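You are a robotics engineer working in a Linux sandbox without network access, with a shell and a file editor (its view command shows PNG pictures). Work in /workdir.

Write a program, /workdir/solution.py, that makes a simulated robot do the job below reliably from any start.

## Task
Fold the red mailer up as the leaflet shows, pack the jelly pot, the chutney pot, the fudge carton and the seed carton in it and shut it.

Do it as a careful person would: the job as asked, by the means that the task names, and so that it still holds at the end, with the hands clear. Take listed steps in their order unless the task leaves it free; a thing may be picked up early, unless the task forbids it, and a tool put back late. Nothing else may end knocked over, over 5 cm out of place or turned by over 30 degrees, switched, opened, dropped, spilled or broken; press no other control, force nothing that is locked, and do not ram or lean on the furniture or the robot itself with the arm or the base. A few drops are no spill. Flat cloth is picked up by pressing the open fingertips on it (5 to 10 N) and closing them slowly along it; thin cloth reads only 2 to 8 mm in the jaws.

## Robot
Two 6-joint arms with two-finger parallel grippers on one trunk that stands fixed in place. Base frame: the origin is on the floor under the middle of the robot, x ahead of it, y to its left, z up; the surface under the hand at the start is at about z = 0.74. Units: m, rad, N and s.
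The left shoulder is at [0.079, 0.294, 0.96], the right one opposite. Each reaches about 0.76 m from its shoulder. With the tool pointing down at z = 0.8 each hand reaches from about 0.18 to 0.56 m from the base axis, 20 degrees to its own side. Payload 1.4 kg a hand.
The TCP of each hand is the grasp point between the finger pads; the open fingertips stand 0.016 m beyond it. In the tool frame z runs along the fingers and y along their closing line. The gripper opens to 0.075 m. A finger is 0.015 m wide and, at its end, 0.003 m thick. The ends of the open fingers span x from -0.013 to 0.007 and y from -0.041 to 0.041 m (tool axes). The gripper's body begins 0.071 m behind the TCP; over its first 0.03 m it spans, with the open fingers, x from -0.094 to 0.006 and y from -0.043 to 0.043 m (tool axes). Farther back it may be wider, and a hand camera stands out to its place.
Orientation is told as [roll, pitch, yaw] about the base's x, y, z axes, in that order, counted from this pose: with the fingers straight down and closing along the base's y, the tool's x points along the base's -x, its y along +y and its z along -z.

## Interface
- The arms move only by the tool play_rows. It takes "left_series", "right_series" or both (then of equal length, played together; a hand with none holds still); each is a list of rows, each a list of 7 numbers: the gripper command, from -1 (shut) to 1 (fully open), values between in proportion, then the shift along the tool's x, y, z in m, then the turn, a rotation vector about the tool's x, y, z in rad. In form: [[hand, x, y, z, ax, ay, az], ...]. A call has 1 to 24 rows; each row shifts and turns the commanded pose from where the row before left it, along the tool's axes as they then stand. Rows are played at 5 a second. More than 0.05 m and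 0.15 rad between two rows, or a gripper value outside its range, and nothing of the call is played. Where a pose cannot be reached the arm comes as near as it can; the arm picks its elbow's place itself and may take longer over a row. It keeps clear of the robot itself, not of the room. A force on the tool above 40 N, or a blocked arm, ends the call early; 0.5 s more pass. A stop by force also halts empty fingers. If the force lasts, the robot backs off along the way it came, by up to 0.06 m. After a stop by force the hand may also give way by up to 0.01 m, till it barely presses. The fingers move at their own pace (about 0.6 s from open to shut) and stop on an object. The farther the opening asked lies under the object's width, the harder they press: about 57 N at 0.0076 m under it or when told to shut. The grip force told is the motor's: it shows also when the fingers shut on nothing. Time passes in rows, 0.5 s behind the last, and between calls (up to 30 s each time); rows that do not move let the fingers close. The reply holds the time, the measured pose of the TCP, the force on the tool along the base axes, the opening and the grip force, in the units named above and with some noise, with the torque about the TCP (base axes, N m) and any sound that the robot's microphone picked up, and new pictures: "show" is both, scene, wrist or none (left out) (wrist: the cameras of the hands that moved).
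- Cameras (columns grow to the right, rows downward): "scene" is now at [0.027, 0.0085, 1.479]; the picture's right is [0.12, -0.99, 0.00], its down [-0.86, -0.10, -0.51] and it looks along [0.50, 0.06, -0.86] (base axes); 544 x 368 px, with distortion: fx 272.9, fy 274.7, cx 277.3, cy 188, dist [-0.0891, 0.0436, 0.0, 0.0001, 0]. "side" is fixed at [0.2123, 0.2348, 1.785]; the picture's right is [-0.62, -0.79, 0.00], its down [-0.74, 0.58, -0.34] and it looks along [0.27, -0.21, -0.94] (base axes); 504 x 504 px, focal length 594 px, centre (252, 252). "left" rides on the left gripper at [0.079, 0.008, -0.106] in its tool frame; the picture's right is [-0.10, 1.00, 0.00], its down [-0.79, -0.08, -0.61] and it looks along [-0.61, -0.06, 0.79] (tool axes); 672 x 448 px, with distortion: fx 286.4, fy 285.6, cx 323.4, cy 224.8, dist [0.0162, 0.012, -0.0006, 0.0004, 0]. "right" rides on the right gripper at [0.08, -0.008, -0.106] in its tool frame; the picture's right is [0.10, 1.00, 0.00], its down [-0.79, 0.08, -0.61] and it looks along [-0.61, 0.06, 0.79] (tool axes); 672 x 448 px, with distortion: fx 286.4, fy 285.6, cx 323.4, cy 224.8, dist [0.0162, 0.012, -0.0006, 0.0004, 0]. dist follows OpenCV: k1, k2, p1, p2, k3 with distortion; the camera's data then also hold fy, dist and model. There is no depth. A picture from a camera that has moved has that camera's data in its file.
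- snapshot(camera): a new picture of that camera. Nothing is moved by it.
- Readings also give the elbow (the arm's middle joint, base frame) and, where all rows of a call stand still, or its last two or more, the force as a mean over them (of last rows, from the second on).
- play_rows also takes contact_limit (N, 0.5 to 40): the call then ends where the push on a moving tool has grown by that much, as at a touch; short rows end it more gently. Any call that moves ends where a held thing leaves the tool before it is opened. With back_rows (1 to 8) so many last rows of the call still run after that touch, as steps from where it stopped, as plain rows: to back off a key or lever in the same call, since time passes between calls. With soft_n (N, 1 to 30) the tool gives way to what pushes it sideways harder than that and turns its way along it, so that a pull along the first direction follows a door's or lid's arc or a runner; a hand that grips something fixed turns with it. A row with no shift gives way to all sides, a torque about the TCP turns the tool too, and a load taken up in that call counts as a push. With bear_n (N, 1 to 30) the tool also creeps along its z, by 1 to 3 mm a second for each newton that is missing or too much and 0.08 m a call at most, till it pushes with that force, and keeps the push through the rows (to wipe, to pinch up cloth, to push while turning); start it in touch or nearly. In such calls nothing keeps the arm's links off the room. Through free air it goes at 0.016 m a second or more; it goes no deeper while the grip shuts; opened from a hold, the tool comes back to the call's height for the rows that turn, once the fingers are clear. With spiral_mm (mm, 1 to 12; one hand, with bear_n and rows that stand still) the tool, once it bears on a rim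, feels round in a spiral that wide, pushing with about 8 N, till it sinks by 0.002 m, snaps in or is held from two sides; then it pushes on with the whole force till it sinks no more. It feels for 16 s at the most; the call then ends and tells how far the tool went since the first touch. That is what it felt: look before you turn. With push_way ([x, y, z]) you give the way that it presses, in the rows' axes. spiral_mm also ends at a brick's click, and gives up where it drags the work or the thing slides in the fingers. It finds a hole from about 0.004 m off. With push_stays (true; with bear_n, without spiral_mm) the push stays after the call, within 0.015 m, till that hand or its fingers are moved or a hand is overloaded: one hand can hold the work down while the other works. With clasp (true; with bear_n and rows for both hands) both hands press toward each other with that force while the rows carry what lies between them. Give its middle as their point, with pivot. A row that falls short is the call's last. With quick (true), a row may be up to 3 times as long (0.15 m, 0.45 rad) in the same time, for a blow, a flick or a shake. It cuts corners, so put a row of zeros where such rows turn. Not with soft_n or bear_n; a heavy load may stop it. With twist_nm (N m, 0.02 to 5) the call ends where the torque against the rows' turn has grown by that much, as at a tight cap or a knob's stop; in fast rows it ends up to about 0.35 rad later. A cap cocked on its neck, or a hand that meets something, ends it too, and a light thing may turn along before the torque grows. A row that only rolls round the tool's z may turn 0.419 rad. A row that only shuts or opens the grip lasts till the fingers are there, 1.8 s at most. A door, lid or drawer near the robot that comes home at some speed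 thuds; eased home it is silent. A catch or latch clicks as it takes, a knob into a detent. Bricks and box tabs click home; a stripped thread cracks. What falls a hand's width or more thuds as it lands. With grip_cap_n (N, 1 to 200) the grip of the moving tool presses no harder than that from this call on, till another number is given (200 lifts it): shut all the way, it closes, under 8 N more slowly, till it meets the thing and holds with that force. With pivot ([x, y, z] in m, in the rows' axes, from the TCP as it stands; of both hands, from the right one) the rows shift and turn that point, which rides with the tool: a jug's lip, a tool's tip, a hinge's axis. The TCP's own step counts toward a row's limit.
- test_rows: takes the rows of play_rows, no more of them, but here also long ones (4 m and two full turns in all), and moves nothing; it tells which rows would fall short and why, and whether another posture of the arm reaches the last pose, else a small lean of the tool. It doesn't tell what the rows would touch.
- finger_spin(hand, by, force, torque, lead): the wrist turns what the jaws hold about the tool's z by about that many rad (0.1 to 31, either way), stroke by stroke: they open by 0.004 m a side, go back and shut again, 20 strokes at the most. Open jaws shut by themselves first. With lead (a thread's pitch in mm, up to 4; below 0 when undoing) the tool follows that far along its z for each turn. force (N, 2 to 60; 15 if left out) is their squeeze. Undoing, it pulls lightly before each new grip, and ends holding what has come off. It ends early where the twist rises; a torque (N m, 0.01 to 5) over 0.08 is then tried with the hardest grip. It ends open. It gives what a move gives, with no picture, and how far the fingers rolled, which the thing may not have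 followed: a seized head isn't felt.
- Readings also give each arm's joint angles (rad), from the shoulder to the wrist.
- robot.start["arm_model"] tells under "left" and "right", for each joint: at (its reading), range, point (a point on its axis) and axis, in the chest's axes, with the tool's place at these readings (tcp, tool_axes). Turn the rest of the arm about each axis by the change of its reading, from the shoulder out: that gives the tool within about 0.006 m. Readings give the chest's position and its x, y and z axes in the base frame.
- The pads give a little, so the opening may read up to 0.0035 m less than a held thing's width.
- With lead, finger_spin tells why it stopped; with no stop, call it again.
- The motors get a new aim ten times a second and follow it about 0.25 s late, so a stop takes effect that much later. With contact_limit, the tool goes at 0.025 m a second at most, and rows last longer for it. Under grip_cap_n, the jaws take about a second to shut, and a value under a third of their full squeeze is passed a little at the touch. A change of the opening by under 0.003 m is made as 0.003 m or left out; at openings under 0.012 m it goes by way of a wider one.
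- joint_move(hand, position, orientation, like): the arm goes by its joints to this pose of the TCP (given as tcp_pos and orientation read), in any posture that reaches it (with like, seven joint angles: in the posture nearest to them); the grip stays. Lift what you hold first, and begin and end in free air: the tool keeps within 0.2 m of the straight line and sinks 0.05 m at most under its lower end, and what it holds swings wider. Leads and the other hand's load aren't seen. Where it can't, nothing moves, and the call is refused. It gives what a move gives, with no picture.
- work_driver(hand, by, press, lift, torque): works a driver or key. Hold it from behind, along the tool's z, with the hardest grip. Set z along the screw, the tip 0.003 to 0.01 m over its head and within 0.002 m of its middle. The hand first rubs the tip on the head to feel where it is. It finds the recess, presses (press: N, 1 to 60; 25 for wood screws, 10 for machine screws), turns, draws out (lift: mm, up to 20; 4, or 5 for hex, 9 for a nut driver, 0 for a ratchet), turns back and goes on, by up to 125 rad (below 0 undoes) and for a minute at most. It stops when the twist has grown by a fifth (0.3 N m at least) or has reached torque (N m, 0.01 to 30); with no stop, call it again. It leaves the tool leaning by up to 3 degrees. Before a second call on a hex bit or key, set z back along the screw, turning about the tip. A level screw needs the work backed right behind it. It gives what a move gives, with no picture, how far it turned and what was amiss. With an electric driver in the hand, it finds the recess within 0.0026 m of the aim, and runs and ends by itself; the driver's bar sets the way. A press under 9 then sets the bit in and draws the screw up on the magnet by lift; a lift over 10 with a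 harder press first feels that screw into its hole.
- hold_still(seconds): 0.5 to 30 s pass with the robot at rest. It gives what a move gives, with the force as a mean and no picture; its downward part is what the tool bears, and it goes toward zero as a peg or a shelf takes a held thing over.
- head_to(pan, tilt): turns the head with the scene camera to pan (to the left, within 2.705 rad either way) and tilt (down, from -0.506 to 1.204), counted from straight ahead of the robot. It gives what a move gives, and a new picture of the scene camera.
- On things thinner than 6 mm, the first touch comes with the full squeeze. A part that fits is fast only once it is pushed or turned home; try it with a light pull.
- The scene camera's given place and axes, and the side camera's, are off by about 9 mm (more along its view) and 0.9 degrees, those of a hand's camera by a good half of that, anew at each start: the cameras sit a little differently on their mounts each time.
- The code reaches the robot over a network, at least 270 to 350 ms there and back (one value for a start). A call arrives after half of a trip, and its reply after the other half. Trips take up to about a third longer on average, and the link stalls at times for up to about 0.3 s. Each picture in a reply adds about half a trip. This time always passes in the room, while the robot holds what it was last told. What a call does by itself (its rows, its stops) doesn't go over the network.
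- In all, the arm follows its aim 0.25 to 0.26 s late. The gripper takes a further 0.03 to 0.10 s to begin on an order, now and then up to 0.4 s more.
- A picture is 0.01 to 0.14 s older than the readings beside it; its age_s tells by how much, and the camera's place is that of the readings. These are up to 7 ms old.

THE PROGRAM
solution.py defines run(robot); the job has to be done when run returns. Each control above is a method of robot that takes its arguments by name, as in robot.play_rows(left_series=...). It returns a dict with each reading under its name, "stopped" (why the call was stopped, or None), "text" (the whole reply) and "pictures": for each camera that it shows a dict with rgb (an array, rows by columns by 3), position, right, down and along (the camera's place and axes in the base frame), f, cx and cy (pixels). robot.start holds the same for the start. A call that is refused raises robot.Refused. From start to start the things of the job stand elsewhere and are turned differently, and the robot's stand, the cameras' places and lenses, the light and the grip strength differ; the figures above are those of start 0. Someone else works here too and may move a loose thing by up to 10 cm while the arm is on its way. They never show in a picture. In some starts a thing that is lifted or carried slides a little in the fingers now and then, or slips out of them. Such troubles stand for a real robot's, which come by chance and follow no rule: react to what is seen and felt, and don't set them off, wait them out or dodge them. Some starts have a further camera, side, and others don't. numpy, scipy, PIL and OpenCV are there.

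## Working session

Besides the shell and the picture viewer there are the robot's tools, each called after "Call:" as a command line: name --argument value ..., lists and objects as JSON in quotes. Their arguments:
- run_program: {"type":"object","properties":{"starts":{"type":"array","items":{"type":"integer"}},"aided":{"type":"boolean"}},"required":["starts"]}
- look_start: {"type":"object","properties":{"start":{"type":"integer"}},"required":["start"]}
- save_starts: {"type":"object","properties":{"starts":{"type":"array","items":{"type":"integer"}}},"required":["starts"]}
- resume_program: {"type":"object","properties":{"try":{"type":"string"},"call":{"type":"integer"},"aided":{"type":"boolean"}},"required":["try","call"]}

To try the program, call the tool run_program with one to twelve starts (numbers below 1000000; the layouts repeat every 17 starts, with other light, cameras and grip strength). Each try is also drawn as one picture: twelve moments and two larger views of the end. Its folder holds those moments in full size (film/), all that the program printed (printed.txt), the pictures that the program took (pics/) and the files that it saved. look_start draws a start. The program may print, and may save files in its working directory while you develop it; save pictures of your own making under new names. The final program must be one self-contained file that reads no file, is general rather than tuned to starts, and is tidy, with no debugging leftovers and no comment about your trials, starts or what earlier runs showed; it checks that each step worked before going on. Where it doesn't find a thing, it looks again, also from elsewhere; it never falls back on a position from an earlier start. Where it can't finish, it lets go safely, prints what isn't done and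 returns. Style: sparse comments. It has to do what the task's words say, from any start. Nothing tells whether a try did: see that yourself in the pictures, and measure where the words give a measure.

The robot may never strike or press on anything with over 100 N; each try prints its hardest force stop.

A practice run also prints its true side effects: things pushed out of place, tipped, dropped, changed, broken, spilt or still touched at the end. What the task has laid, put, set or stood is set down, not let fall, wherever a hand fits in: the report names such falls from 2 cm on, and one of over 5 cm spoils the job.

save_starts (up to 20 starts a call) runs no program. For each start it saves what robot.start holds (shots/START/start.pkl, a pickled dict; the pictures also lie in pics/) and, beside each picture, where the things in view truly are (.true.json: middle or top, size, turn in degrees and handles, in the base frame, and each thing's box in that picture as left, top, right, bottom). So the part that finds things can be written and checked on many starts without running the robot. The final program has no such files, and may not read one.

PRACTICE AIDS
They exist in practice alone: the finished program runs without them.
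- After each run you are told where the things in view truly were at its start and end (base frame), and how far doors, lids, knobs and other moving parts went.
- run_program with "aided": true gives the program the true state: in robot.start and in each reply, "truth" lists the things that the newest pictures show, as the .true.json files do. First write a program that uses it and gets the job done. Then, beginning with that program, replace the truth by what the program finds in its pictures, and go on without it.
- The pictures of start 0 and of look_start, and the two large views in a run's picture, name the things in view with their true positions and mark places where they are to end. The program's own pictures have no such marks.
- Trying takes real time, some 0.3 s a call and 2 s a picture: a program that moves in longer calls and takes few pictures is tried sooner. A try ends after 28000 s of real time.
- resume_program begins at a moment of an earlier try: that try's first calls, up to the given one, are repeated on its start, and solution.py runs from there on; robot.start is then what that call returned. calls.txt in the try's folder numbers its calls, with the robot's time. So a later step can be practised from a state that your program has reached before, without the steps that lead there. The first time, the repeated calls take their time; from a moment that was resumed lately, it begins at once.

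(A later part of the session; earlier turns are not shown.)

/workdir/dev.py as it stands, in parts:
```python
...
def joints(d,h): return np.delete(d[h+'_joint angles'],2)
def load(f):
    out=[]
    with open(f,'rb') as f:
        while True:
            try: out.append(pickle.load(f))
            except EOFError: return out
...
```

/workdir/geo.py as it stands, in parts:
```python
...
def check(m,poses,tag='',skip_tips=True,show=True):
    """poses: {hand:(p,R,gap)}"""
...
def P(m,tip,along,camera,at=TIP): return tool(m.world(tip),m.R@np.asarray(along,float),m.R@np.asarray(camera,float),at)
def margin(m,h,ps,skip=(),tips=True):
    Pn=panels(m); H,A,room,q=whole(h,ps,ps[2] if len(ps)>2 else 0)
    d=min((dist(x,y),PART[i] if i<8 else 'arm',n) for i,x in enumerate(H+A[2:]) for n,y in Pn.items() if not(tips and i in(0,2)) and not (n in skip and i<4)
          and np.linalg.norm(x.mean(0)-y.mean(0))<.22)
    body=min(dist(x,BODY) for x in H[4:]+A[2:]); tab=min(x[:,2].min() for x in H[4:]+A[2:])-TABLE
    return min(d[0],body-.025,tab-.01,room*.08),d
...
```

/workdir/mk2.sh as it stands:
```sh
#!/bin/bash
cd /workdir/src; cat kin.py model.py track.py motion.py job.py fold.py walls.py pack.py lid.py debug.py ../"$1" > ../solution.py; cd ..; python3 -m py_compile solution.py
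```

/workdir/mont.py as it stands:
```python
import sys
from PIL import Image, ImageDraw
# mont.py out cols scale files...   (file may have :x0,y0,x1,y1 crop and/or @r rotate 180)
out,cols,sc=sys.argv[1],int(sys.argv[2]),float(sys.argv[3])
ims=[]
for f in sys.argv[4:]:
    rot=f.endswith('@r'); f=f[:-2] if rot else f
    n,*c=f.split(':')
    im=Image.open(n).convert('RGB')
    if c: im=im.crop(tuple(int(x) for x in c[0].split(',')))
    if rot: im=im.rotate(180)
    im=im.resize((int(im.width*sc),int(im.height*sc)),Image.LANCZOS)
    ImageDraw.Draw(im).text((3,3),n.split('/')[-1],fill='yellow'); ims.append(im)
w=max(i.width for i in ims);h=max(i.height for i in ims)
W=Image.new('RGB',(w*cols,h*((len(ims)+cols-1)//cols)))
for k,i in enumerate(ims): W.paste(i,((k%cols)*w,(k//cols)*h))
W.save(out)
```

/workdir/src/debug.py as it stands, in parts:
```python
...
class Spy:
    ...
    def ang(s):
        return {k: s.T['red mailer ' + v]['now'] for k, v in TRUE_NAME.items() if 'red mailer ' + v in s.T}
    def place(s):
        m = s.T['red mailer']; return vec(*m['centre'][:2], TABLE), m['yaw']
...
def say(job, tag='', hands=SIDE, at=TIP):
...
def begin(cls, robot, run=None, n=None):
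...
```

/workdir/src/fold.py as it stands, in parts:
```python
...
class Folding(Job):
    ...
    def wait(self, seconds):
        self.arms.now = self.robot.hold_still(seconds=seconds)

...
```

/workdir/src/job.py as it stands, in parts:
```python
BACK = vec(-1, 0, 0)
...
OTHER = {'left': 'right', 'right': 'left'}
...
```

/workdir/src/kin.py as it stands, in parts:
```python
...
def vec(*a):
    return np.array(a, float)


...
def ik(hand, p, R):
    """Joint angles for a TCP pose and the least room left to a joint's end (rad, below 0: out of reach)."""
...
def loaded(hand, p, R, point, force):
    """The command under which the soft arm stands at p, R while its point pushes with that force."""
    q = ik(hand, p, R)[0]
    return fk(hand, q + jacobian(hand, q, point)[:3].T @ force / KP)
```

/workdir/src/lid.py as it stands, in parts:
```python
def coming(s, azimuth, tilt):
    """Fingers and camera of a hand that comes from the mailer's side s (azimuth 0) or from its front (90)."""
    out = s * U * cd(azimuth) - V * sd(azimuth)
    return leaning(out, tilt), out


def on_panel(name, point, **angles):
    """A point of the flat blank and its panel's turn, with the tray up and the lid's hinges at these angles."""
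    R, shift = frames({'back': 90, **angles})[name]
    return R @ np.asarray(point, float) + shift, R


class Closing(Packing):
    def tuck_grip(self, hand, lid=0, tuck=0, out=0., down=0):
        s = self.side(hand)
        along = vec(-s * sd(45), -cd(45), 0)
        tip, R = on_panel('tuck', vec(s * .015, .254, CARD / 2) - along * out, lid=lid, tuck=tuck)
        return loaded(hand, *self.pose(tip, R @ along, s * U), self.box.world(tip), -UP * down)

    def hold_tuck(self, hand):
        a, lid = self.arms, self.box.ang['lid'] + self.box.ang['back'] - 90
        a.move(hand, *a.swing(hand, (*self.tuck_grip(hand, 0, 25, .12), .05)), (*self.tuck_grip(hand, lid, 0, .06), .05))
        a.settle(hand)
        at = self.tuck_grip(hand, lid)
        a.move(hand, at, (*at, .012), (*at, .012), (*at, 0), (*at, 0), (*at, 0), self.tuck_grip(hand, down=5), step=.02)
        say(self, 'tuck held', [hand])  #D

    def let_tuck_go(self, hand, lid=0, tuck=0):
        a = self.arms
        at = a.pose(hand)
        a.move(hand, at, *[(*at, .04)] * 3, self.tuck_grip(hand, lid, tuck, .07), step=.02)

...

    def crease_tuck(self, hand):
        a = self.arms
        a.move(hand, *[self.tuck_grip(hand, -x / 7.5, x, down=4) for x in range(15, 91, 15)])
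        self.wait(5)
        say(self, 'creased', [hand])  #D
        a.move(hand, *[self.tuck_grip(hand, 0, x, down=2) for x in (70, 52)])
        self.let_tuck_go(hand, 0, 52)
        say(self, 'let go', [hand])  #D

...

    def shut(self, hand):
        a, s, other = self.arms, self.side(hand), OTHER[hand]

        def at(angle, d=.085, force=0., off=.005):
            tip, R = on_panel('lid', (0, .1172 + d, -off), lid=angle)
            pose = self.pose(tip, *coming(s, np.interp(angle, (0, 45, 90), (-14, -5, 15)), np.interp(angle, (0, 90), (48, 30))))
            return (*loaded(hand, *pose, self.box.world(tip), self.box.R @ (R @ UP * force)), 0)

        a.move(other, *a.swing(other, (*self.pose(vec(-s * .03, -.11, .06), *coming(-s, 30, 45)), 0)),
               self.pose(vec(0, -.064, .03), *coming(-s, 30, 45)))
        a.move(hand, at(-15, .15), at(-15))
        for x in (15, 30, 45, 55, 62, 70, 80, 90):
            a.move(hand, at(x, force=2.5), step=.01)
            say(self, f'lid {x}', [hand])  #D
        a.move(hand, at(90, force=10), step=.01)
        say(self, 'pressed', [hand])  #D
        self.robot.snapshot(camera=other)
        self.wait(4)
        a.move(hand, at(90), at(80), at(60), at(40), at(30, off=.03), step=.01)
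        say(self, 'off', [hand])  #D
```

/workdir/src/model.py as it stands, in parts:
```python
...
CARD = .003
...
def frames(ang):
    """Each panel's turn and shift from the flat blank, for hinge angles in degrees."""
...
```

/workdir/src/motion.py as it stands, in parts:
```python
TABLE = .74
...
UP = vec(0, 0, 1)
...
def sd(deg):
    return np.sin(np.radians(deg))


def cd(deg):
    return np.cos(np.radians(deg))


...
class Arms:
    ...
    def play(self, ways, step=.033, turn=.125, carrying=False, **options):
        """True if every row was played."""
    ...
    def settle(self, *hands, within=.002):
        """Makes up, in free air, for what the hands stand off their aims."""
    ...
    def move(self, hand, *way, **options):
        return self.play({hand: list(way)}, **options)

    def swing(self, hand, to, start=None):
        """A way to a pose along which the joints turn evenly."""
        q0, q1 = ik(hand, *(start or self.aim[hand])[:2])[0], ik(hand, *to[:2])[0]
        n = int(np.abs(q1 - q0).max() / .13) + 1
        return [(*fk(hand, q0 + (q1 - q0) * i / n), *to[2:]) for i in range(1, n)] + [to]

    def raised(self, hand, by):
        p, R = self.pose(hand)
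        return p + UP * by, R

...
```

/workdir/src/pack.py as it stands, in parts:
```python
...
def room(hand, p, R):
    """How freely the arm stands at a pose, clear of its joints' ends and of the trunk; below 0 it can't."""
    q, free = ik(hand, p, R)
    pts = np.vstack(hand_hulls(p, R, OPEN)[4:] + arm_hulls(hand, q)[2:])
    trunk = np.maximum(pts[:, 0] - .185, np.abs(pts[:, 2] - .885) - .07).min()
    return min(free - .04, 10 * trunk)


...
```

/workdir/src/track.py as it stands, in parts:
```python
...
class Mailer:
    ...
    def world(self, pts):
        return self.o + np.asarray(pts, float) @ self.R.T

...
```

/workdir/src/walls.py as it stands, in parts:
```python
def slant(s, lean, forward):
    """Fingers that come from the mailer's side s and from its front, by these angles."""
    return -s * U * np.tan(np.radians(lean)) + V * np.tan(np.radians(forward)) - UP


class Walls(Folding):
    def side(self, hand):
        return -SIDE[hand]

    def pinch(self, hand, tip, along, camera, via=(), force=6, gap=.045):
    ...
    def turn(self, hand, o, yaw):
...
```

```bash
cd /workdir
python3 - <<'E'
s=open('/workdir/src/lid.py').read()
i=s.index('    def crease_tuck'); k=s.index('    def shut')
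s=s[:i]+'''    def behind_lid(self, hand, angle, d=.09, force=0., off=.005):
        s = self.side(hand)
        tip, R = on_panel('lid', (0, .1172 + d, -off), lid=angle)
        pose = self.pose(tip, *coming(s, np.interp(angle, (0, 45, 90), (-14, -5, 15)), np.interp(angle, (0, 90), (48, 30))))
        return (*loaded(hand, *pose, self.box.world(tip), self.box.R @ (R @ UP * force)), 0)

    def fold_tuck(self, hand):
        """Turns the held tuck flap over, then rolls it flat with the upper fingertip against the other hand."""
        a, s, other = self.arms, self.side(hand), OTHER[hand]
        a.move(hand, *[self.tuck_grip(hand, 0, x, down=4) for x in (20, 40, 60)])
        far = self.behind_lid(other, -8, off=.02)
        a.move(other, *a.swing(other, (*self.pose(vec(-s * .16, .085, .16), *coming(-s, -8, 48)), 0)), far)
        a.move(hand, self.tuck_grip(hand, 0, 80, down=4))
        say(self, 'creased')  #D

        def at(angle, pitch, gap, force):
            tip, R = on_panel('tuck', (s * .015, .262, -.001), tuck=angle)
            Rh = on_panel('tuck', (0, 0, 0), tuck=pitch)[1]
            pose = self.pose(tip + Rh @ UP * gap / 2, Rh @ vec(-s * sd(45), -cd(45), 0), s * U)
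            return (*loaded(hand, *pose, self.box.world(tip), self.box.R @ R @ UP * force), gap)

        a.move(hand, *[at(85, 78, g, 5) for g in (.012, .024, .036, .048, .06, .06)])
        say(self, 'opened')  #D
        for x, pitch in ((100, 70), (115, 62), (130, 55), (150, 48), (172, 45)):
            f = 7 + 3 * (x > 160)
            a.play({hand: [at(x, pitch, .06, f)], other: [self.behind_lid(other, 0, force=-f * cd(x))]}, step=.01)
            say(self, f'tuck {x}')  #D
        self.wait(6)
        say(self, 'flat')  #D
        a.play({hand: [at(150, 48, .06, 2), at(120, 55, .06, 0), at(85, 55, .06, 0), at(50, 45, .06, 0)],
                other: [self.behind_lid(other, 0, force=2), self.behind_lid(other, -3)]}, step=.012)
        say(self, 'off')  #D

    def shut(self, hand):
        a, s, other = self.arms, self.side(hand), OTHER[hand]
        a.move(other, *a.swing(other, (*self.pose(vec(-s * .1, -.12, .15), *coming(-s, 30, 45)), 0)),
               self.pose(vec(-s * .03, -.1, .04), *coming(-s, 20, 50)), self.pose(vec(0, -.064, .025), *coming(-s, 20, 50)))
        for x in (15, 30, 45, 55, 62, 70, 80, 90):
            a.move(hand, self.behind_lid(hand, x, force=2.5), step=.01)
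            say(self, f'lid {x}', [hand])  #D
        a.move(hand, self.behind_lid(hand, 90, force=10), step=.01)
        say(self, 'pressed', [hand])  #D
        self.wait(4)
        a.move(hand, self.behind_lid(hand, 90), *[self.behind_lid(hand, x) for x in (80, 60, 45)], step=.01)
        say(self, 'off', [hand])  #D
'''
s=s.replace("vec(s * .015, .254, CARD / 2)","vec(s * .015, .26, CARD / 2)")
open('/workdir/src/lid.py','w').write(s)
E
cat > exp/x17.py <<'E'


class T(Closing):
    def look(s):
        s.box = Mailer(*s.robot.place(), s.robot.ang())
def run(robot):
    j = begin(T, robot, '048_start9', 34); a = j.arms; j.look()
    j.let_tuck_go('right'); j.look(); j.hold_tuck('right'); j.look()
    j.fold_tuck('right'); j.robot.snapshot(camera='scene'); j.look()
    j.shut('left'); j.robot.snapshot(camera='scene'); j.robot.snapshot(camera='right'); say(j, 'end')
E
./mk2.sh exp/x17.py
```

```text
(no output)
```

Call:
resume_program --try "runs/048_start9" --call 327 --aided true

```text
start 9: the program ran to its end; ended at 765 s after 31 calls; force stops 0; side effects: gift mailer front is still touched; gift mailer flap is still touched; picture: runs/050_start9/film.png
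truly, at the start (base frame, m): red mailer middle [0.377, -0.114, 0.741], turned -80.0 degrees; jelly pot middle [0.328, 0.328, 0.756], turned -15.0 degrees; red mailer inside top [0.381, -0.114, 0.743], turned -80.0 degrees; chutney pot middle [0.538, 0.393, 0.756], turned 62.0 degrees; fudge carton middle [0.326, -0.467, 0.75], turned 87.0 degrees; seed carton middle [0.398, -0.538, 0.749], turned -38.0 degrees; red mailer left front ear middle [0.27, -0.005, 0.741], turned to -0.0 degrees (shut 90.0, open 0.0); red mailer left wall top middle [0.349, 0.048, 0.741], turned to 0.0 degrees (shut 90.0, open 0.0); red mailer left inner wall middle [0.343, 0.079, 0.741], turned to 0.0 degrees (shut 90.0, open 0.0); red mailer left outer wall middle [0.354, 0.016, 0.741], turned to -0.0 degrees (shut 90.0, open 0.0); red mailer front wall middle [0.291, -0.13, 0.741], turned to 0.0 degrees (shut 90.0, open 0.0); red mailer left back ear middle [0.441, 0.025, 0.741], turned to 0.0 degrees (shut 90.0, open 0.0); red mailer right front ear middle [0.314, -0.253, 0.741], turned to -0.0 degrees (shut 90.0, open 0.0); red mailer right outer wall middle [0.4, -0.245, 0.741], turned to -0.0 degrees (shut 90.0, open 0.0); red mailer right wall top middle [0.406, -0.277, 0.741], turned to 0.0 degrees (shut 90.0, open 0.0); red mailer right inner wall middle [0.412, -0.308, 0.741], turned to 0.0 degrees (shut 90.0, open 0.0)
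truly, at the end (base frame, m): red mailer middle [0.415, 0.005, 0.741], turned -81.0 degrees; jelly pot middle [0.445, 0.04, 0.759], turned -79.0 degrees; red mailer inside top [0.419, 0.006, 0.743], turned -81.0 degrees; chutney pot middle [0.401, 0.021, 0.759], turned 40.0 degrees; fudge carton middle [0.419, -0.057, 0.753], turned -174.0 degrees; seed carton middle [0.422, -0.017, 0.752], turned 12.0 degrees; red mailer tuck flap middle [0.358, -0.004, 0.823], turned to -85.7 degrees (shut 90.0, open 0.0); red mailer front wall middle [0.357, -0.004, 0.77], turned to 89.9 degrees (shut 90.0, open 0.0); red mailer lid middle [0.417, 0.005, 0.798], turned to 90.7 degrees (shut 90.0, open 0.0); red mailer right lid wing middle [0.429, -0.082, 0.777], turned to 99.5 degrees (shut 90.0, open 0.0); red mailer right wall top middle [0.43, -0.094, 0.799], turned to 92.1 degrees (shut 90.0, open 0.0); red mailer right inner wall middle [0.43, -0.09, 0.771], turned to 87.2 degrees (shut 90.0, open 0.0); red mailer right outer wall middle [0.431, -0.097, 0.771], turned to 89.5 degrees (shut 90.0, open 0.0); red mailer right back ear middle [0.463, -0.089, 0.769], turned to 89.5 degrees (shut 90.0, open 0.0); red mailer back wall middle [0.474, 0.014, 0.771], turned to 90.3 degrees (shut 90.0, open 0.0); red mailer left lid wing middle [0.402, 0.094, 0.777], turned to 95.3 degrees (shut 90.0, open 0.0)
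truly, parts that move: red mailer left front ear turns from 90 (shut) to 0 (open) degrees: -0 at the start, -0 to 89.5 on the way, 89.5 at the end; red mailer left wall top turns from 90 (shut) to 0 (open) degrees: 0 at the start, 0 to 81.3 on the way, 81.3 at the end; red mailer left inner wall turns from 90 (shut) to 0 (open) degrees: 0 at the start, 0 to 98.1 on the way, 98.1 at the end; red mailer left outer wall turns from 90 (shut) to 0 (open) degrees: -0 at the start, -0 to 89.6 on the way, 89.6 at the end; red mailer front wall turns from 90 (shut) to 0 (open) degrees: 0 at the start, 0 to 89.9 on the way, 89.9 at the end; red mailer left back ear turns from 90 (shut) to 0 (open) degrees: 0 at the start, 0 to 89.5 on the way, 89.5 at the end; red mailer right front ear turns from 90 (shut) to 0 (open) degrees: -0 at the start, -0 to -0 on the way, -0 at the end; red mailer right outer wall turns from 90 (shut) to 0 (open) degrees: -0 at the start, -0 to 89.5 on the way, 89.5 at the end
#5 tuck held r[ 15  62 201] F[-1.5  0.6 -7. ] g2 | M[ 0 -1  1] y0 t0 | 
  >>#7 ['left hand out of reach, approached as far as the arm can: row 12 (row 12: joint 4 at its end (1 is at the shoulder); short by 0.006 m and 0.0 rad)']
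#8 creased l[ -5  89 131] F[-0.1 -0.1 -0. ] g0 r[ 13  32 177] F[ 2.4 -2.7 -3.2] g2 | M[0 4 1] y1 t0 | lid=2 tuck=78
#9 opened l[ -3  95 141] F[ 0.2 -0.7 -1.2] g0 r[ 14  23 147] F[ 1.4 -1.9 -4.2] g60 | M[0 4 1] y1 t0 | lid=7 tuck=71
#10 tuck 100 l[  3  84 171] F[-1.2 -4.2 -0.5] g0 r[ 17  17 135] F[ 1.3 -0.3 -5.6] g60 | M[-1  3  1] y1 t0 | lid=20 tuck=48
#11 tuck 115 l[  4  84 183] F[-2.5 -6.6  0.1] g0 r[ 17  19 137] F[ 0.   1.5 -6.5] g60 | M[-1  3  1] y1 t0 | lid=18 tuck=45
#12 tuck 130 l[ -7  55 153] F[-0.3 -3.6  2.1] g0 r[ 22  29 139] F[ 3.5 -3.9 -1.7] g60 | M[ 2 -3  1] y6 t0 | lid=12 tuck=47
#13 tuck 150 l[ -3  44 151] F[-0.7 -3.5  2.1] g0 r[ 26  42 139] F[ 0.9 -0.3 -2.2] g60 | M[ 2 -5  1] y7 t0 | lid=7 tuck=44
#14 tuck 172 l[ -5  22 152] F[ 0.8 -3.8  1.3] g0 r[ 35  65 146] F[ 0.9 -0.5  1.2] g60 | M[ 17 -20   1] y31 t0 | lid=10 tuck=27
#15 flat l[ -5  22 152] F[ 0.8 -3.8  1.3] g0 r[ 35  66 146] F[ 0.9 -0.5  1.2] g60 | M[ 17 -20   1] y31 t0 | 
#16 off l[  1  71 155] F[-2.3 -1.   3.2] g0 r[ 14  21 175] F[ 1.2 -0.8  0.9] g60 | M[  6 -31   1] y29 t0 | lid=6 tuck=40
#19 lid 15 l[ -5  25 145] F[-2.2 -0.3  2.3] g0 | M[-7 22  1] y-20 t0 | lid=90 tuck=-86
#20 lid 30 l[ -6   6 135] F[-3.2 -0.8  3.7] g0 | M[-7 22  1] y-20 t0 | 
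#21 lid 45 l[ -9 -11 121] F[-2.7 -0.9  3.6] g0 | M[-7 22  1] y-20 t0 | 
#22 lid 55 l[-10 -19 108] F[-1.9 -1.1  2.9] g0 | M[-7 22  1] y-20 t0 | 
#23 lid 62 l[-12 -21 103] F[-0.8 -1.1  1.2] g0 | M[-7 22  1] y-20 t0 | 
#24 lid 70 l[-12 -20 102] F[ 0.9 -1.4 -1.8] g0 | M[-7 22  1] y-20 t0 | 
#25 lid 80 l[-13 -19 102] F[ 5.6 -0.7 -9.7] g0 | M[-7 22  1] y-20 t0 | tuck=-88
#26 lid 90 l[ -7 -16 100] F[  7.7  -0.  -14.7] g0 | M[ 0 24  1] y-22 t0 | 
#27 pressed l[-12 -12  88] F[  4.9  -1.2 -16.4] g0 | M[ 1 24  1] y-22 t0 | 
#29 off l[  0   1 128] F[-3.4 -1.   4.7] g0 | M[-6 27  1] y-20 t0 | tuck=-86
#31 end l[  0   1 128] F[-3.4 -1.   4.7] g0 r[ -3 -34  59] F[ -6.2   4.3 -15.7] g2 | M[-6 27  1] y-20 t0 |
```

```bash
cd /workdir
cat > t2.py <<'E'
from geo import *
base={'back':90,'front':88}
for n in 'RL': base.update({'outer'+n:90,'top'+n:90,'inner'+n:90,'fear'+n:90,'bear'+n:90})
for x in (.39,.42):
 for lean in (30,45):
  for lid in (-20,-35,-50,-65):
    o=[]
    for th in (110,125,140,150):
        mm=Mailer((x,0,TABLE),-90,{**base,'lid':lid,'tuck':th,'wingR':95,'wingL':95}); R,t=frames(mm.ang)['tuck']
        ps=P(mm,R@vec(.015,.258,.0015)+t,R@vec(-sd(lean),-cd(lean),0),R@U)
        v,d=margin(mm,'right',(*ps,.003),skip=('tuck',)); o.append(f"{th}: {room('right',*ps):.2f} {d[0]*1e3:.0f}{d[1][:4]}-{d[2]}")
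    print(x,lean,lid,' | '.join(o))
E
python3 t2.py | cut -c1-200 | sed 's/np.float64//g'
```

```text
0.39 30 -20 110: -0.12 32body-tuck | 125: -0.53 12arm-front | 140: -0.77 0arm-fearR | 150: -0.86 0arm-base
0.39 30 -35 110: 0.20 32body-tuck | 125: -0.10 29fing-lid | 140: -0.48 0arm-fearR | 150: -0.65 0arm-fearR
0.39 30 -50 110: 0.63 32body-tuck | 125: 0.37 29fing-lid | 140: -0.10 16arm-front | 150: -0.35 0arm-fearR
0.39 30 -65 110: 0.85 32body-tuck | 125: 0.75 29fing-lid | 140: 0.32 18body-lid | 150: 0.01 2body-lid
0.39 45 -20 110: -0.17 14body-wingR | 125: -0.53 7body-wingR | 140: -0.74 0arm-fearR | 150: -0.82 0arm-base
0.39 45 -35 110: 0.30 14body-wingR | 125: -0.14 7body-wingR | 140: -0.48 0arm-fearR | 150: -0.62 0arm-fearR
0.39 45 -50 110: 0.72 14body-wingR | 125: 0.27 7body-wingR | 140: -0.14 0body-wingR | 150: -0.36 0arm-fearR
0.39 45 -65 110: 0.81 14body-wingR | 125: 0.67 7body-wingR | 140: 0.23 0body-wingR | 150: -0.04 0body-lid
0.42 30 -20 110: -0.05 32body-tuck | 125: -0.44 12arm-front | 140: -0.68 0arm-fearR | 150: -0.77 0arm-base
0.42 30 -35 110: 0.46 32body-tuck | 125: -0.03 29fing-lid | 140: -0.39 0arm-fearR | 150: -0.55 0arm-fearR
0.42 30 -50 110: 0.74 32body-tuck | 125: 0.43 29fing-lid | 140: -0.02 16arm-front | 150: -0.26 0arm-fearR
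0.42 30 -65 110: 0.83 32body-tuck | 125: 0.73 29fing-lid | 140: 0.39 18body-lid | 150: 0.09 2body-lid
0.42 45 -20 110: -0.09 14body-wingR | 125: -0.43 7body-wingR | 140: -0.65 0arm-fearR | 150: -0.73 0arm-base
0.42 45 -35 110: 0.36 14body-wingR | 125: -0.06 7body-wingR | 140: -0.38 0arm-fearR | 150: -0.53 0arm-fearR
0.42 45 -50 110: 0.70 14body-wingR | 125: 0.34 7body-wingR | 140: -0.05 0body-wingR | 150: -0.26 0arm-fearR
0.42 45 -65 110: 0.79 14body-wingR | 125: 0.70 7body-wingR | 140: 0.31 0body-wingR | 150: 0.05 0body-lid
```

```bash
cd /workdir && python3 - <<'E'
s=open('/workdir/src/lid.py').read()
i=s.index('    def fold_tuck'); k=s.index('    def shut')
s=s[:i]+'''    def turn_tuck(self, hand):
        """Turns the held tuck flap over; the lid leans back to add to what the wrist can turn."""
        a = self.arms
        for lid, tuck in ((0, 30), (-8, 65), (-22, 97), (-35, 112), (-45, 124)):
            a.move(hand, self.tuck_grip(hand, lid, tuck, down=5 - lid / 9, lean=38))
            say(self, f'turn {lid} {tuck}', [hand])  #D
        self.wait(6)
        a.move(hand, *[self.tuck_grip(hand, lid, tuck, down=4, lean=38) for lid, tuck in ((-30, 105), (-10, 84), (8, 72), (18, 60), (3, 72))])
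        say(self, 'back', [hand])  #D
        self.let_tuck_go(hand, 0, 72)
        say(self, 'let go', [hand])  #D

    def crease_tuck(self, hand):
        """The front fingertip rolls the tuck down while the other backs the lid; then the jaws crease it flat."""
        a, s, lid = self.arms, self.side(hand), self.box.ang['lid'] + self.box.ang['back'] - 90

        def at(angle, r=.04, down=0., up=0., lid=2):
            tip = on_panel('tuck', (s * .01, .232 + r, -.001), tuck=angle, lid=lid)[0] + UP * up
            gap = .06 - tip[1]
            pose = self.pose(tip + V * gap / 2, slant(s, 40, 0), s * U)
            return (*loaded(hand, *pose, self.box.world(tip), self.box.R @ vec(0, .25, -1) * down), gap)

        first = self.box.ang['tuck']
        a.move(hand, at(first, up=.04, lid=lid), at(first, up=.012, lid=lid))
        a.settle(hand)
        a.move(hand, at(first, lid=lid), step=.01)
        for x, f in ((85, 2.5), (100, 4), (115, 5), (132, 5), (150, 3)):
            a.move(hand, at(x, down=f), at(x, down=f), step=.01, grip_cap_n=20)
            say(self, f'tuck {x}', [hand])  #D
        end = at(170)[:2]
        a.move(hand, (*end, .014), (*end, .014), *[(*end, 0)] * 5)
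        self.wait(6)
        say(self, 'flat', [hand])  #D
        a.move(hand, *[at(x) for x in (150, 130, 110, 90)], at(90, up=.04), step=.012, grip_cap_n=200)
        say(self, 'off', [hand])  #D

'''+s[k:]
s=s.replace('''    def tuck_grip(self, hand, lid=0, tuck=0, out=0., down=0):
        s = self.side(hand)
        along = vec(-s * sd(45), -cd(45), 0)''','''    def tuck_grip(self, hand, lid=0, tuck=0, out=0., down=0, lean=38):
        s = self.side(hand)
        along = vec(-s * sd(lean), -cd(lean), 0)''')
s=s.replace("return loaded(hand, *self.pose(tip, R @ along, s * U), self.box.world(tip), -UP * down)","return loaded(hand, *self.pose(tip, R @ along, s * U), self.box.world(tip), self.box.R @ vec(0, sd(lid) * .8, -1) * down)")
s=s.replace("vec(s * .015, .26, CARD / 2)","vec(s * .015, .256, CARD / 2)")
open('/workdir/src/lid.py','w').write(s)
E
cat > exp/x17.py <<'E'


class T(Closing):
    def look(s):
        s.box = Mailer(*s.robot.place(), s.robot.ang())
def run(robot):
    j = begin(T, robot, '048_start9', 34); a = j.arms; j.look()
    j.let_tuck_go('right'); j.look(); j.hold_tuck('right'); j.look()
    j.turn_tuck('right'); a.move('right', a.raised('right', .04)); j.look()
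    j.crease_tuck('right'); j.robot.snapshot(camera='scene'); j.look(); say(j, 'end')
E
./mk2.sh exp/x17.py
```

```text
(no output)
```

Call:
resume_program --try "runs/048_start9" --call 327 --aided true

```text
start 9: the program ran to its end; ended at 759 s after 26 calls; force stops 0; side effects: none; picture: runs/051_start9/film.png
truly, at the start (base frame, m): red mailer middle [0.377, -0.114, 0.741], turned -80.0 degrees; jelly pot middle [0.328, 0.328, 0.756], turned -15.0 degrees; red mailer inside top [0.381, -0.114, 0.743], turned -80.0 degrees; chutney pot middle [0.538, 0.393, 0.756], turned 62.0 degrees; fudge carton middle [0.326, -0.467, 0.75], turned 87.0 degrees; seed carton middle [0.398, -0.538, 0.749], turned -38.0 degrees; red mailer left front ear middle [0.27, -0.005, 0.741], turned to -0.0 degrees (shut 90.0, open 0.0); red mailer left wall top middle [0.349, 0.048, 0.741], turned to 0.0 degrees (shut 90.0, open 0.0); red mailer left inner wall middle [0.343, 0.079, 0.741], turned to 0.0 degrees (shut 90.0, open 0.0); red mailer left outer wall middle [0.354, 0.016, 0.741], turned to -0.0 degrees (shut 90.0, open 0.0); red mailer front wall middle [0.291, -0.13, 0.741], turned to 0.0 degrees (shut 90.0, open 0.0); red mailer left back ear middle [0.441, 0.025, 0.741], turned to 0.0 degrees (shut 90.0, open 0.0); red mailer right front ear middle [0.314, -0.253, 0.741], turned to -0.0 degrees (shut 90.0, open 0.0); red mailer right outer wall middle [0.4, -0.245, 0.741], turned to -0.0 degrees (shut 90.0, open 0.0); red mailer right wall top middle [0.406, -0.277, 0.741], turned to 0.0 degrees (shut 90.0, open 0.0); red mailer right inner wall middle [0.412, -0.308, 0.741], turned to 0.0 degrees (shut 90.0, open 0.0)
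truly, at the end (base frame, m): red mailer middle [0.45, -0.002, 0.741], turned -100.0 degrees; jelly pot middle [0.47, 0.038, 0.759], turned -91.0 degrees; red mailer inside top [0.454, -0.002, 0.743], turned -100.0 degrees; chutney pot middle [0.424, 0.051, 0.759], turned 43.0 degrees; fudge carton middle [0.423, -0.057, 0.753], turned 167.0 degrees; seed carton middle [0.442, -0.006, 0.752], turned -10.0 degrees; red mailer tuck flap middle [0.459, -0.003, 0.925], turned to 43.7 degrees (shut 90.0, open 0.0); red mailer lid middle [0.494, -0.009, 0.855], turned to 12.5 degrees (shut 90.0, open 0.0); red mailer left lid wing middle [0.488, 0.083, 0.851], turned to 95.4 degrees (shut 90.0, open 0.0); red mailer right lid wing middle [0.458, -0.093, 0.851], turned to 99.7 degrees (shut 90.0, open 0.0); red mailer left wall top middle [0.467, 0.097, 0.8], turned to 81.5 degrees (shut 90.0, open 0.0); red mailer left outer wall middle [0.468, 0.1, 0.771], turned to 89.6 degrees (shut 90.0, open 0.0); red mailer left inner wall middle [0.466, 0.093, 0.772], turned to 97.7 degrees (shut 90.0, open 0.0); red mailer right wall top middle [0.433, -0.1, 0.799], turned to 91.8 degrees (shut 90.0, open 0.0); red mailer back wall middle [0.508, -0.011, 0.771], turned to 91.3 degrees (shut 90.0, open 0.0); red mailer front wall middle [0.392, 0.008, 0.77], turned to 89.5 degrees (shut 90.0, open 0.0)
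truly, parts that move: red mailer left front ear turns from 90 (shut) to 0 (open) degrees: -0 at the start, -0 to 89.5 on the way, 89.5 at the end; red mailer left wall top turns from 90 (shut) to 0 (open) degrees: 0 at the start, 0 to 81.5 on the way, 81.5 at the end; red mailer left inner wall turns from 90 (shut) to 0 (open) degrees: 0 at the start, 0 to 98.1 on the way, 97.7 at the end; red mailer left outer wall turns from 90 (shut) to 0 (open) degrees: -0 at the start, -0 to 89.6 on the way, 89.6 at the end; red mailer front wall turns from 90 (shut) to 0 (open) degrees: 0 at the start, 0 to 89.5 on the way, 89.5 at the end; red mailer left back ear turns from 90 (shut) to 0 (open) degrees: 0 at the start, 0 to 0 on the way, 0 at the end; red mailer right front ear turns from 90 (shut) to 0 (open) degrees: -0 at the start, -0 to 89.5 on the way, 89.5 at the end; red mailer right outer wall turns from 90 (shut) to 0 (open) degrees: -0 at the start, -0 to 89.5 on the way, 89.5 at the end
#5 tuck held r[ 17  58 192] F[ 0.7 -0.5 -2.8] g2 | M[ 1 -1  1] y0 t0 | tuck=0
#6 turn 0 30 r[ 18  37 189] F[-2.7  4.4 -8.8] g2 | M[0 0 1] y0 t0 | lid=8 tuck=18
#7 turn -8 65 r[ 16  52 183] F[ 1.  -0.3 -5. ] g2 | M[1 3 2] y1 t0 | lid=0 tuck=57
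  >>#8 ['stopped in row 2 (right hand): the arm was blocked; the commanded pose is now the measured one']
#8 turn -22 97 r[ 13  79 178] F[ 0.1 -0.1  0. ] g2 | M[-2 53  1] y1 t0 | lid=7 tuck=68
  >>#9 ['stopped in row 4 (right hand): the arm was blocked; the commanded pose is now the measured one']
#9 turn -35 112 r[ 13 100 178] F[ 0.3 -0.5  0.1] g2 | M[-2 77  3] y1 t1 | tuck=72
  >>#10 ['stopped in row 5 (right hand): the arm was blocked; the commanded pose is now the measured one']
#10 turn -45 124 r[ 10 112 174] F[ 0.2 -0.4  0. ] g2 | M[-4 81  1] y1 t0 | lid=5 tuck=81
#12 back r[ 16  26 168] F[ 1.4 -2.1 -0.7] g2 | M[ 1 35  2] y-1 t0 | lid=24 tuck=47
#13 let go r[ 54 -14 196] F[  8.6 -13.4   6.7] g40 | M[-1 35  1] y-1 t0 | lid=13 tuck=44
#18 tuck 85 r[ 13  44 173] F[ 0.2 -0.7 -0.2] g45 | M[0 0 1] y0 t0 | lid=19
#19 tuck 100 r[ 15  42 168] F[-1.   0.9 -4.2] g45 | M[0 0 1] y0 t0 | lid=21
#20 tuck 115 r[ 15  42 167] F[-2.8  2.6 -8.6] g42 | M[0 0 1] y0 t0 | 
#21 tuck 132 r[ 14  37 165] F[-3.   3.6 -9.8] g36 | M[0 0 1] y0 t0 | lid=22
#22 tuck 150 r[  7  40 163] F[-2.5  3.5 -9.5] g28 | M[-6 12  1] y2 t0 | lid=26
#24 flat r[  7  59 144] F[-0.3 -0.1 -2.1] g0 | M[-10  18   1] y3 t0 | lid=16
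#25 off r[ 10  37 218] F[ 1.6 -1.1  3.1] g46 | M[ -5 -10   1] y-9 t0 | lid=12
#26 end l[-153  -69  160] F[ 1.   1.  -0.9] g0 r[  7  49 218] F[ 1.7 -0.8  3.1] g46 | M[0 0 1] y0 t0 |
```

```bash
cd /workdir && python3 - <<'E'
from dev import *
L=load('runs/051_start9/log.pkl')
S=load('runs/051_start9/state.pkl')
for n in (6,7,8,9,10):
    r=L[n]['r']; s=[x for x in S if x['n']==n][0]
    print(n,r['t'],np.degrees(joints(r,'right')).round(1),'cmd',np.degrees(ik('right',*s['arms'][1]['right'])[0]).round(1),r['right_contact_force'],r['right_moment'])
print(L[8]['r']['text'][:300])
E
ls runs/051_start9/film; python3 mont.py tmp/a.png 3 1 $(ls runs/051_start9/film/*.png | sed -n '7,12p')
```

```text
6 711.1 [ 31.3  15.6 105.7  17.3  70.4 -60. ] cmd [ 31.6  16.8 107.9  18.8  72.1 -61.2] [1.6, 1.7, 8.2] [-0.14, 0.32, -0.2]
7 712.8 [ 35.4  13.5 130.9 -28.   81.9 -70.9] cmd [ 36.1  16.1 133.  -21.2  83.2 -70.3] [-2.1, -0.8, 9.1] [0.24, 0.14, 0.15]
8 714.5 [ 35.4  28.7 135.8 -64.   85.8 -81. ] cmd [ 36.   32.1 138.5 -51.6  85.7 -79.7] [-0.6, 0.5, 0.5] [-0.01, 0.03, -0.11]
9 716.6 [ 33.8  34.4 132.2 -69.9  84.6 -83.7] cmd [ 34.2  39.4 134.  -52.2  82.5 -80.1] [-1.0, -0.7, 1.4] [0.09, -0.06, -0.11]
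10 719.0 [ 33.2  40.4 129.1 -76.5  84.4 -86. ] cmd [ 33.4  45.9 131.1 -54.3  80.8 -81. ] [-2.5, -4.0, 1.4] [-0.07, 0.02, 0.02]
t: 714.5
left_tcp_pos: [0.4084, 0.1728, 0.9095]
left_orientation: [0.002, -0.866, -1.524]
left_contact_force: [-0.3, 0.1, -0.3]
left_moment: [-0.03, -0.01, -0.01]
left_finger_gap: 0.0
left_finger_force: 23.8
left_joint angles: [0.084, 0.295, 0.0, 1.873, 0.817, 0.716, -1.367]
left_elbow: [0.1572, 0.2
00_697s.png
01_697s.png
02_697s.png
03_697s.png
04_697s.png
05_736s.png
06_736s.png
07_758s.png
08_758s.png
09_758s.png
10_759s.png
11_759s.png
```

View /workdir/tmp/a.png

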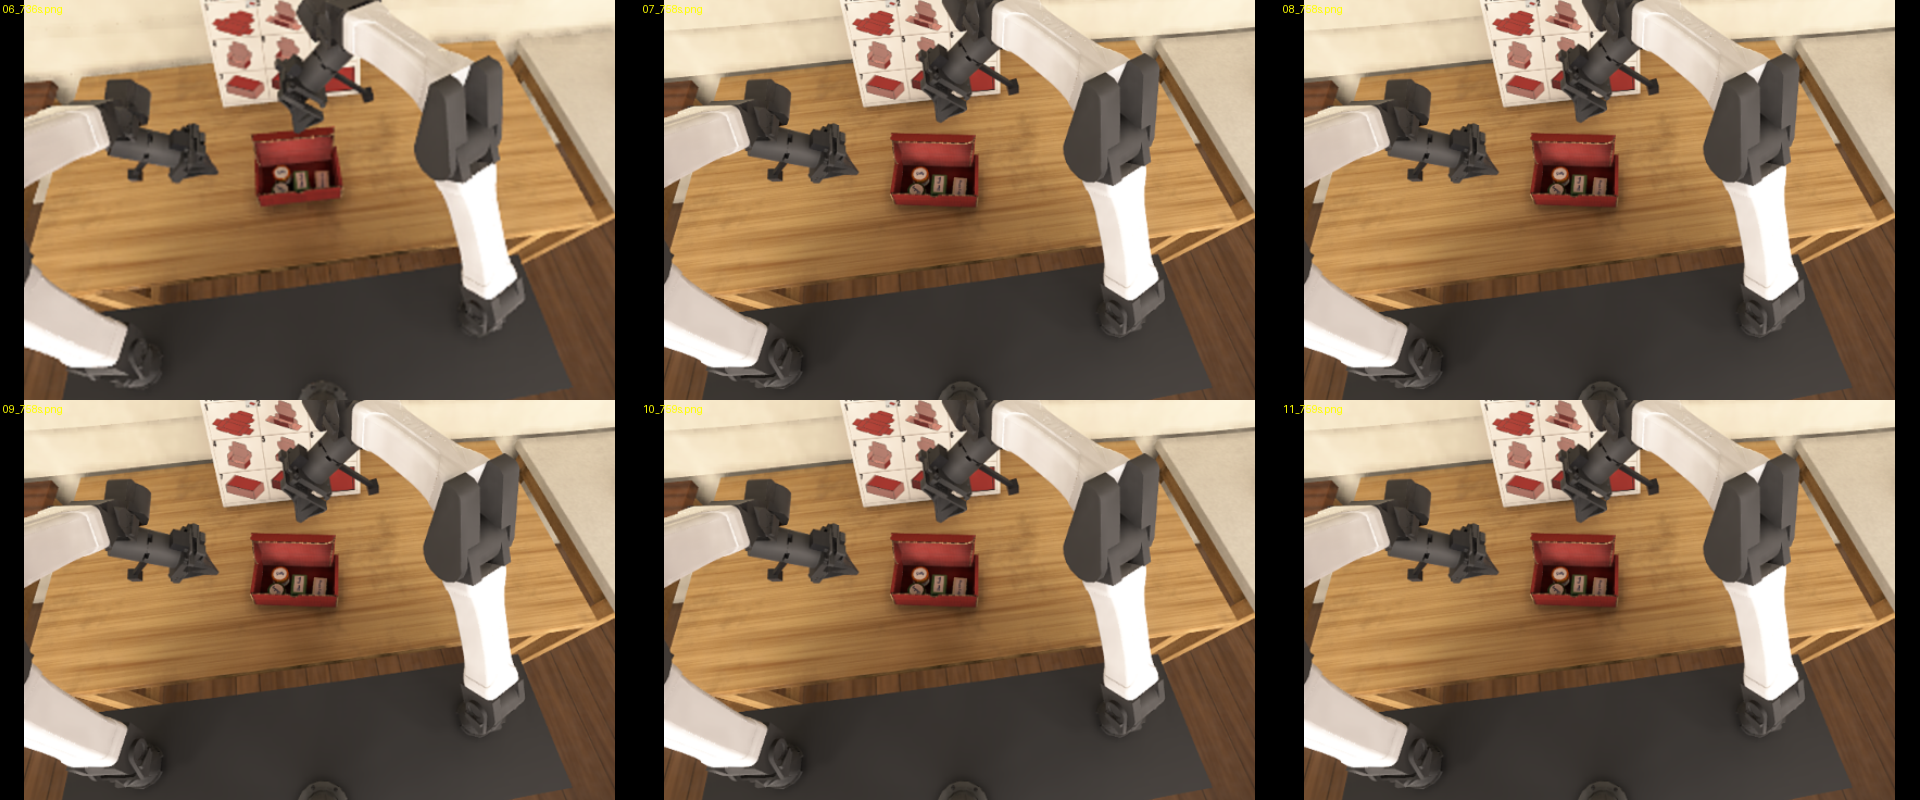

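```bash
cd /workdir
cat > t2.py <<'E'
from geo import *
base={'back':90,'front':88}
for n in 'RL': base.update({'outer'+n:90,'top'+n:90,'inner'+n:90,'fear'+n:90,'bear'+n:90})
for lean,u in ((38,.015),(38,.03)):
  for lid,th in ((0,0),(0,30),(-10,60),(-25,92),(-45,124),(0,72)):
        mm=Mailer((.41,0,TABLE),-90,{**base,'lid':lid,'tuck':th,'wingR':95,'wingL':95}); R,t=frames(mm.ang)['tuck']
        ps=P(mm,R@vec(u,.256,.0015)+t,R@vec(-sd(lean),-cd(lean),0),R@U)
        o=[check(mm,{'right':ps,'left':P(mm,*h)},show=False).split('hh')[1] for h in ((vec(-.055,-.061,.037),slant(-1,33,0),-U),(vec(-.055,-.061,.037),slant(-1,48,0),-U))]
        print(lean,u,lid,th,o)
mm=Mailer((.41,0,TABLE),-90,{**base,'lid':0,'tuck':0,'wingR':95,'wingL':95})
check(mm,{'left':(*P(mm,vec(-.055,-.061,.037),slant(-1,45,0),-U),.03)})
E
python3 t2.py | cut -c1-200 | sed 's/np.float64//g'
```

```text
38 0.015 0 0 [' 85', ' 99']
38 0.015 0 30 [' 55', ' 86']
38 0.015 -10 60 [' 42', ' 67']
38 0.015 -25 92 [' 7', ' 29']
38 0.015 -45 124 [' 1', ' 26']
38 0.015 0 72 [' 5', ' 27']
38 0.03 0 0 [' 92', ' 107']
38 0.03 0 30 [' 68', ' 96']
38 0.03 -10 60 [' 54', ' 77']
38 0.03 -25 92 [' 19', ' 41']
38 0.03 -45 124 [' 13', ' 40']
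38 0.03 0 72 [' 18', ' 40']
 | l room 0.81(J3) body 124 tab 45 fingB-topL 6 
```

```bash
cd /workdir && python3 - <<'E'
s=open('/workdir/src/lid.py').read()
s=s.replace("down=5 - lid / 9, lean=38","down=2").replace("down=4, lean=38","down=1").replace("((-30, 105), (-10, 84), (8, 72), (18, 60), (3, 72))","((-30, 105), (-10, 84), (3, 74))")
s=s.replace("vec(s * .015, .256, CARD / 2)","vec(s * .028, .256, CARD / 2)")
s=s.replace("class Closing(Packing):\n","""class Closing(Packing):
    def hold_front(self, hand):
        s = self.side(hand)
        self.pinch(hand, vec(s * .048, -.061, .037), slant(s, 45, 0), s * U, gap=.03, force=8)

""")
open('/workdir/src/lid.py','w').write(s)
E
cat > exp/x17.py <<'E'


class T(Closing):
    def look(s):
        s.box = Mailer(*s.robot.place(), s.robot.ang())
def run(robot):
    j = begin(T, robot, '048_start9', 34); a = j.arms; j.look()
    j.let_tuck_go('right'); j.look(); j.hold_front('left'); j.look(); j.hold_tuck('right'); j.look()
    j.turn_tuck('right'); a.move('right', a.raised('right', .04)); j.look()
    j.crease_tuck('right'); j.robot.snapshot(camera='scene'); j.look(); say(j, 'end')
E
./mk2.sh exp/x17.py
```

```text
(no output)
```

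Call:
resume_program --try "runs/048_start9" --call 327 --aided true

```text
start 9: the program ran to its end; ended at 766 s after 31 calls; force stops 0; side effects: gift mailer front is still touched; picture: runs/052_start9/film.png
truly, at the start (base frame, m): red mailer middle [0.377, -0.114, 0.741], turned -80.0 degrees; jelly pot middle [0.328, 0.328, 0.756], turned -15.0 degrees; red mailer inside top [0.381, -0.114, 0.743], turned -80.0 degrees; chutney pot middle [0.538, 0.393, 0.756], turned 62.0 degrees; fudge carton middle [0.326, -0.467, 0.75], turned 87.0 degrees; seed carton middle [0.398, -0.538, 0.749], turned -38.0 degrees; red mailer left front ear middle [0.27, -0.005, 0.741], turned to -0.0 degrees (shut 90.0, open 0.0); red mailer left wall top middle [0.349, 0.048, 0.741], turned to 0.0 degrees (shut 90.0, open 0.0); red mailer left inner wall middle [0.343, 0.079, 0.741], turned to 0.0 degrees (shut 90.0, open 0.0); red mailer left outer wall middle [0.354, 0.016, 0.741], turned to -0.0 degrees (shut 90.0, open 0.0); red mailer front wall middle [0.291, -0.13, 0.741], turned to 0.0 degrees (shut 90.0, open 0.0); red mailer left back ear middle [0.441, 0.025, 0.741], turned to 0.0 degrees (shut 90.0, open 0.0); red mailer right front ear middle [0.314, -0.253, 0.741], turned to -0.0 degrees (shut 90.0, open 0.0); red mailer right outer wall middle [0.4, -0.245, 0.741], turned to -0.0 degrees (shut 90.0, open 0.0); red mailer right wall top middle [0.406, -0.277, 0.741], turned to 0.0 degrees (shut 90.0, open 0.0); red mailer right inner wall middle [0.412, -0.308, 0.741], turned to 0.0 degrees (shut 90.0, open 0.0)
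truly, at the end (base frame, m): red mailer middle [0.426, -0.007, 0.745], turned -90.0 degrees; jelly pot middle [0.452, 0.034, 0.763], turned -82.0 degrees; red mailer inside top [0.429, -0.007, 0.746], turned -90.0 degrees; chutney pot middle [0.404, 0.04, 0.761], turned 54.0 degrees; fudge carton middle [0.423, -0.065, 0.756], turned 176.0 degrees; seed carton middle [0.429, -0.013, 0.755], turned 0.0 degrees; red mailer tuck flap middle [0.443, -0.007, 0.926], turned to 69.0 degrees (shut 90.0, open 0.0); red mailer front wall middle [0.364, -0.006, 0.77], turned to 88.1 degrees (shut 90.0, open 0.0); red mailer left wall top middle [0.423, 0.094, 0.803], turned to 81.5 degrees (shut 90.0, open 0.0); red mailer left inner wall middle [0.425, 0.09, 0.775], turned to 97.7 degrees (shut 90.0, open 0.0); red mailer left outer wall middle [0.425, 0.097, 0.774], turned to 89.6 degrees (shut 90.0, open 0.0); red mailer lid middle [0.474, -0.007, 0.863], turned to 2.3 degrees (shut 90.0, open 0.0); red mailer left lid wing middle [0.453, 0.083, 0.861], turned to 95.5 degrees (shut 90.0, open 0.0); red mailer right lid wing middle [0.452, -0.095, 0.861], turned to 99.8 degrees (shut 90.0, open 0.0); red mailer back wall middle [0.482, -0.007, 0.777], turned to 91.2 degrees (shut 90.0, open 0.0); red mailer right front ear middle [0.39, -0.107, 0.771], turned to 89.5 degrees (shut 90.0, open 0.0)
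truly, parts that move: red mailer left front ear turns from 90 (shut) to 0 (open) degrees: -0 at the start, -0 to 89.5 on the way, 89.5 at the end; red mailer left wall top turns from 90 (shut) to 0 (open) degrees: 0 at the start, 0 to 81.5 on the way, 81.5 at the end; red mailer left inner wall turns from 90 (shut) to 0 (open) degrees: 0 at the start, 0 to 98.1 on the way, 97.7 at the end; red mailer left outer wall turns from 90 (shut) to 0 (open) degrees: -0 at the start, -0 to 89.6 on the way, 89.6 at the end; red mailer front wall turns from 90 (shut) to 0 (open) degrees: 0 at the start, 0 to 89.5 on the way, 88.1 at the end; red mailer left back ear turns from 90 (shut) to 0 (open) degrees: 0 at the start, 0 to 0 on the way, 0 at the end; red mailer right front ear turns from 90 (shut) to 0 (open) degrees: -0 at the start, -0 to 89.5 on the way, 89.5 at the end; red mailer right outer wall turns from 90 (shut) to 0 (open) degrees: -0 at the start, -0 to -0 on the way, -0 at the end
#5 pinch l[-53 -60  37] F[ 1.7  0.  -9.1] g3 | M[0 0 4] y-1 t3 | front=88
#9 tuck held r[ 28  60 190] F[ 0.9 -0.5 -3.4] g2 | M[0 0 1] y0 t0 | front=86 tuck=-0
#10 turn 0 30 r[ 29  36 188] F[-2.3  4.9 -5.9] g2 | M[0 0 2] y0 t0 | lid=9 tuck=16
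#11 turn -8 65 r[ 28  52 184] F[ 1.3 -1.   0.4] g2 | M[0 0 1] y1 t0 | lid=-1 tuck=57
#12 turn -22 97 r[ 29  79 173] F[ 0.5 -0.9 -1.4] g2 | M[0 0 1] y1 t0 | back=87 lid=-12 tuck=90
#13 turn -35 112 r[ 28 100 165] F[-1.5  2.7 -2.9] g2 | M[0 0 1] y1 t0 | back=85 lid=-20 tuck=104
#14 turn -45 124 r[ 27 117 153] F[-0.4  0.1 -2.8] g2 | M[0 0 1] y1 t0 | lid=-30 tuck=116
#16 back r[ 28  32 183] F[ 2.7 -4.2  0.4] g2 | M[0 0 4] y1 t3 | front=88 back=91 lid=-0 tuck=74
#17 let go r[ 71 -13 203] F[ 3.  -5.4  2. ] g40 | M[0 0 4] y1 t3 | lid=-8 tuck=68
#23 tuck 85 r[  9  45 183] F[ 0.1  0.1 -2.6] g45 | M[0 0 3] y0 t1 | lid=-0 tuck=86
#24 tuck 100 r[ 10  47 171] F[-0.1  0.3 -4. ] g45 | M[0 0 1] y0 t0 | front=86 tuck=102
#25 tuck 115 r[ 11  46 160] F[-0.6  1.1 -5.2] g42 | M[0 0 1] y0 t0 | lid=-3 tuck=116
#26 tuck 132 r[ 10  43 159] F[-1.6  2.3 -7.5] g36 | M[0 0 1] y0 t0 | lid=-0
#27 tuck 150 r[  3  44 162] F[-2.   3.2 -9.2] g28 | M[0 0 1] y0 t0 | lid=2
#29 flat r[ -8  72 175] F[-0.8  0.4 -7.7] g0 | M[0 0 1] y0 t0 | lid=-5 tuck=69
#30 off r[  7  38 222] F[-1.2  0.8 -2.8] g44 | M[0 0 5] y0 t3 | front=88 lid=2
#31 end l[-53 -61  36] F[ 1.7  0.2 -9.7] g3 r[  7  38 222] F[-1.2  0.8 -2.8] g44 | M[0 0 5] y0 t3 |
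```

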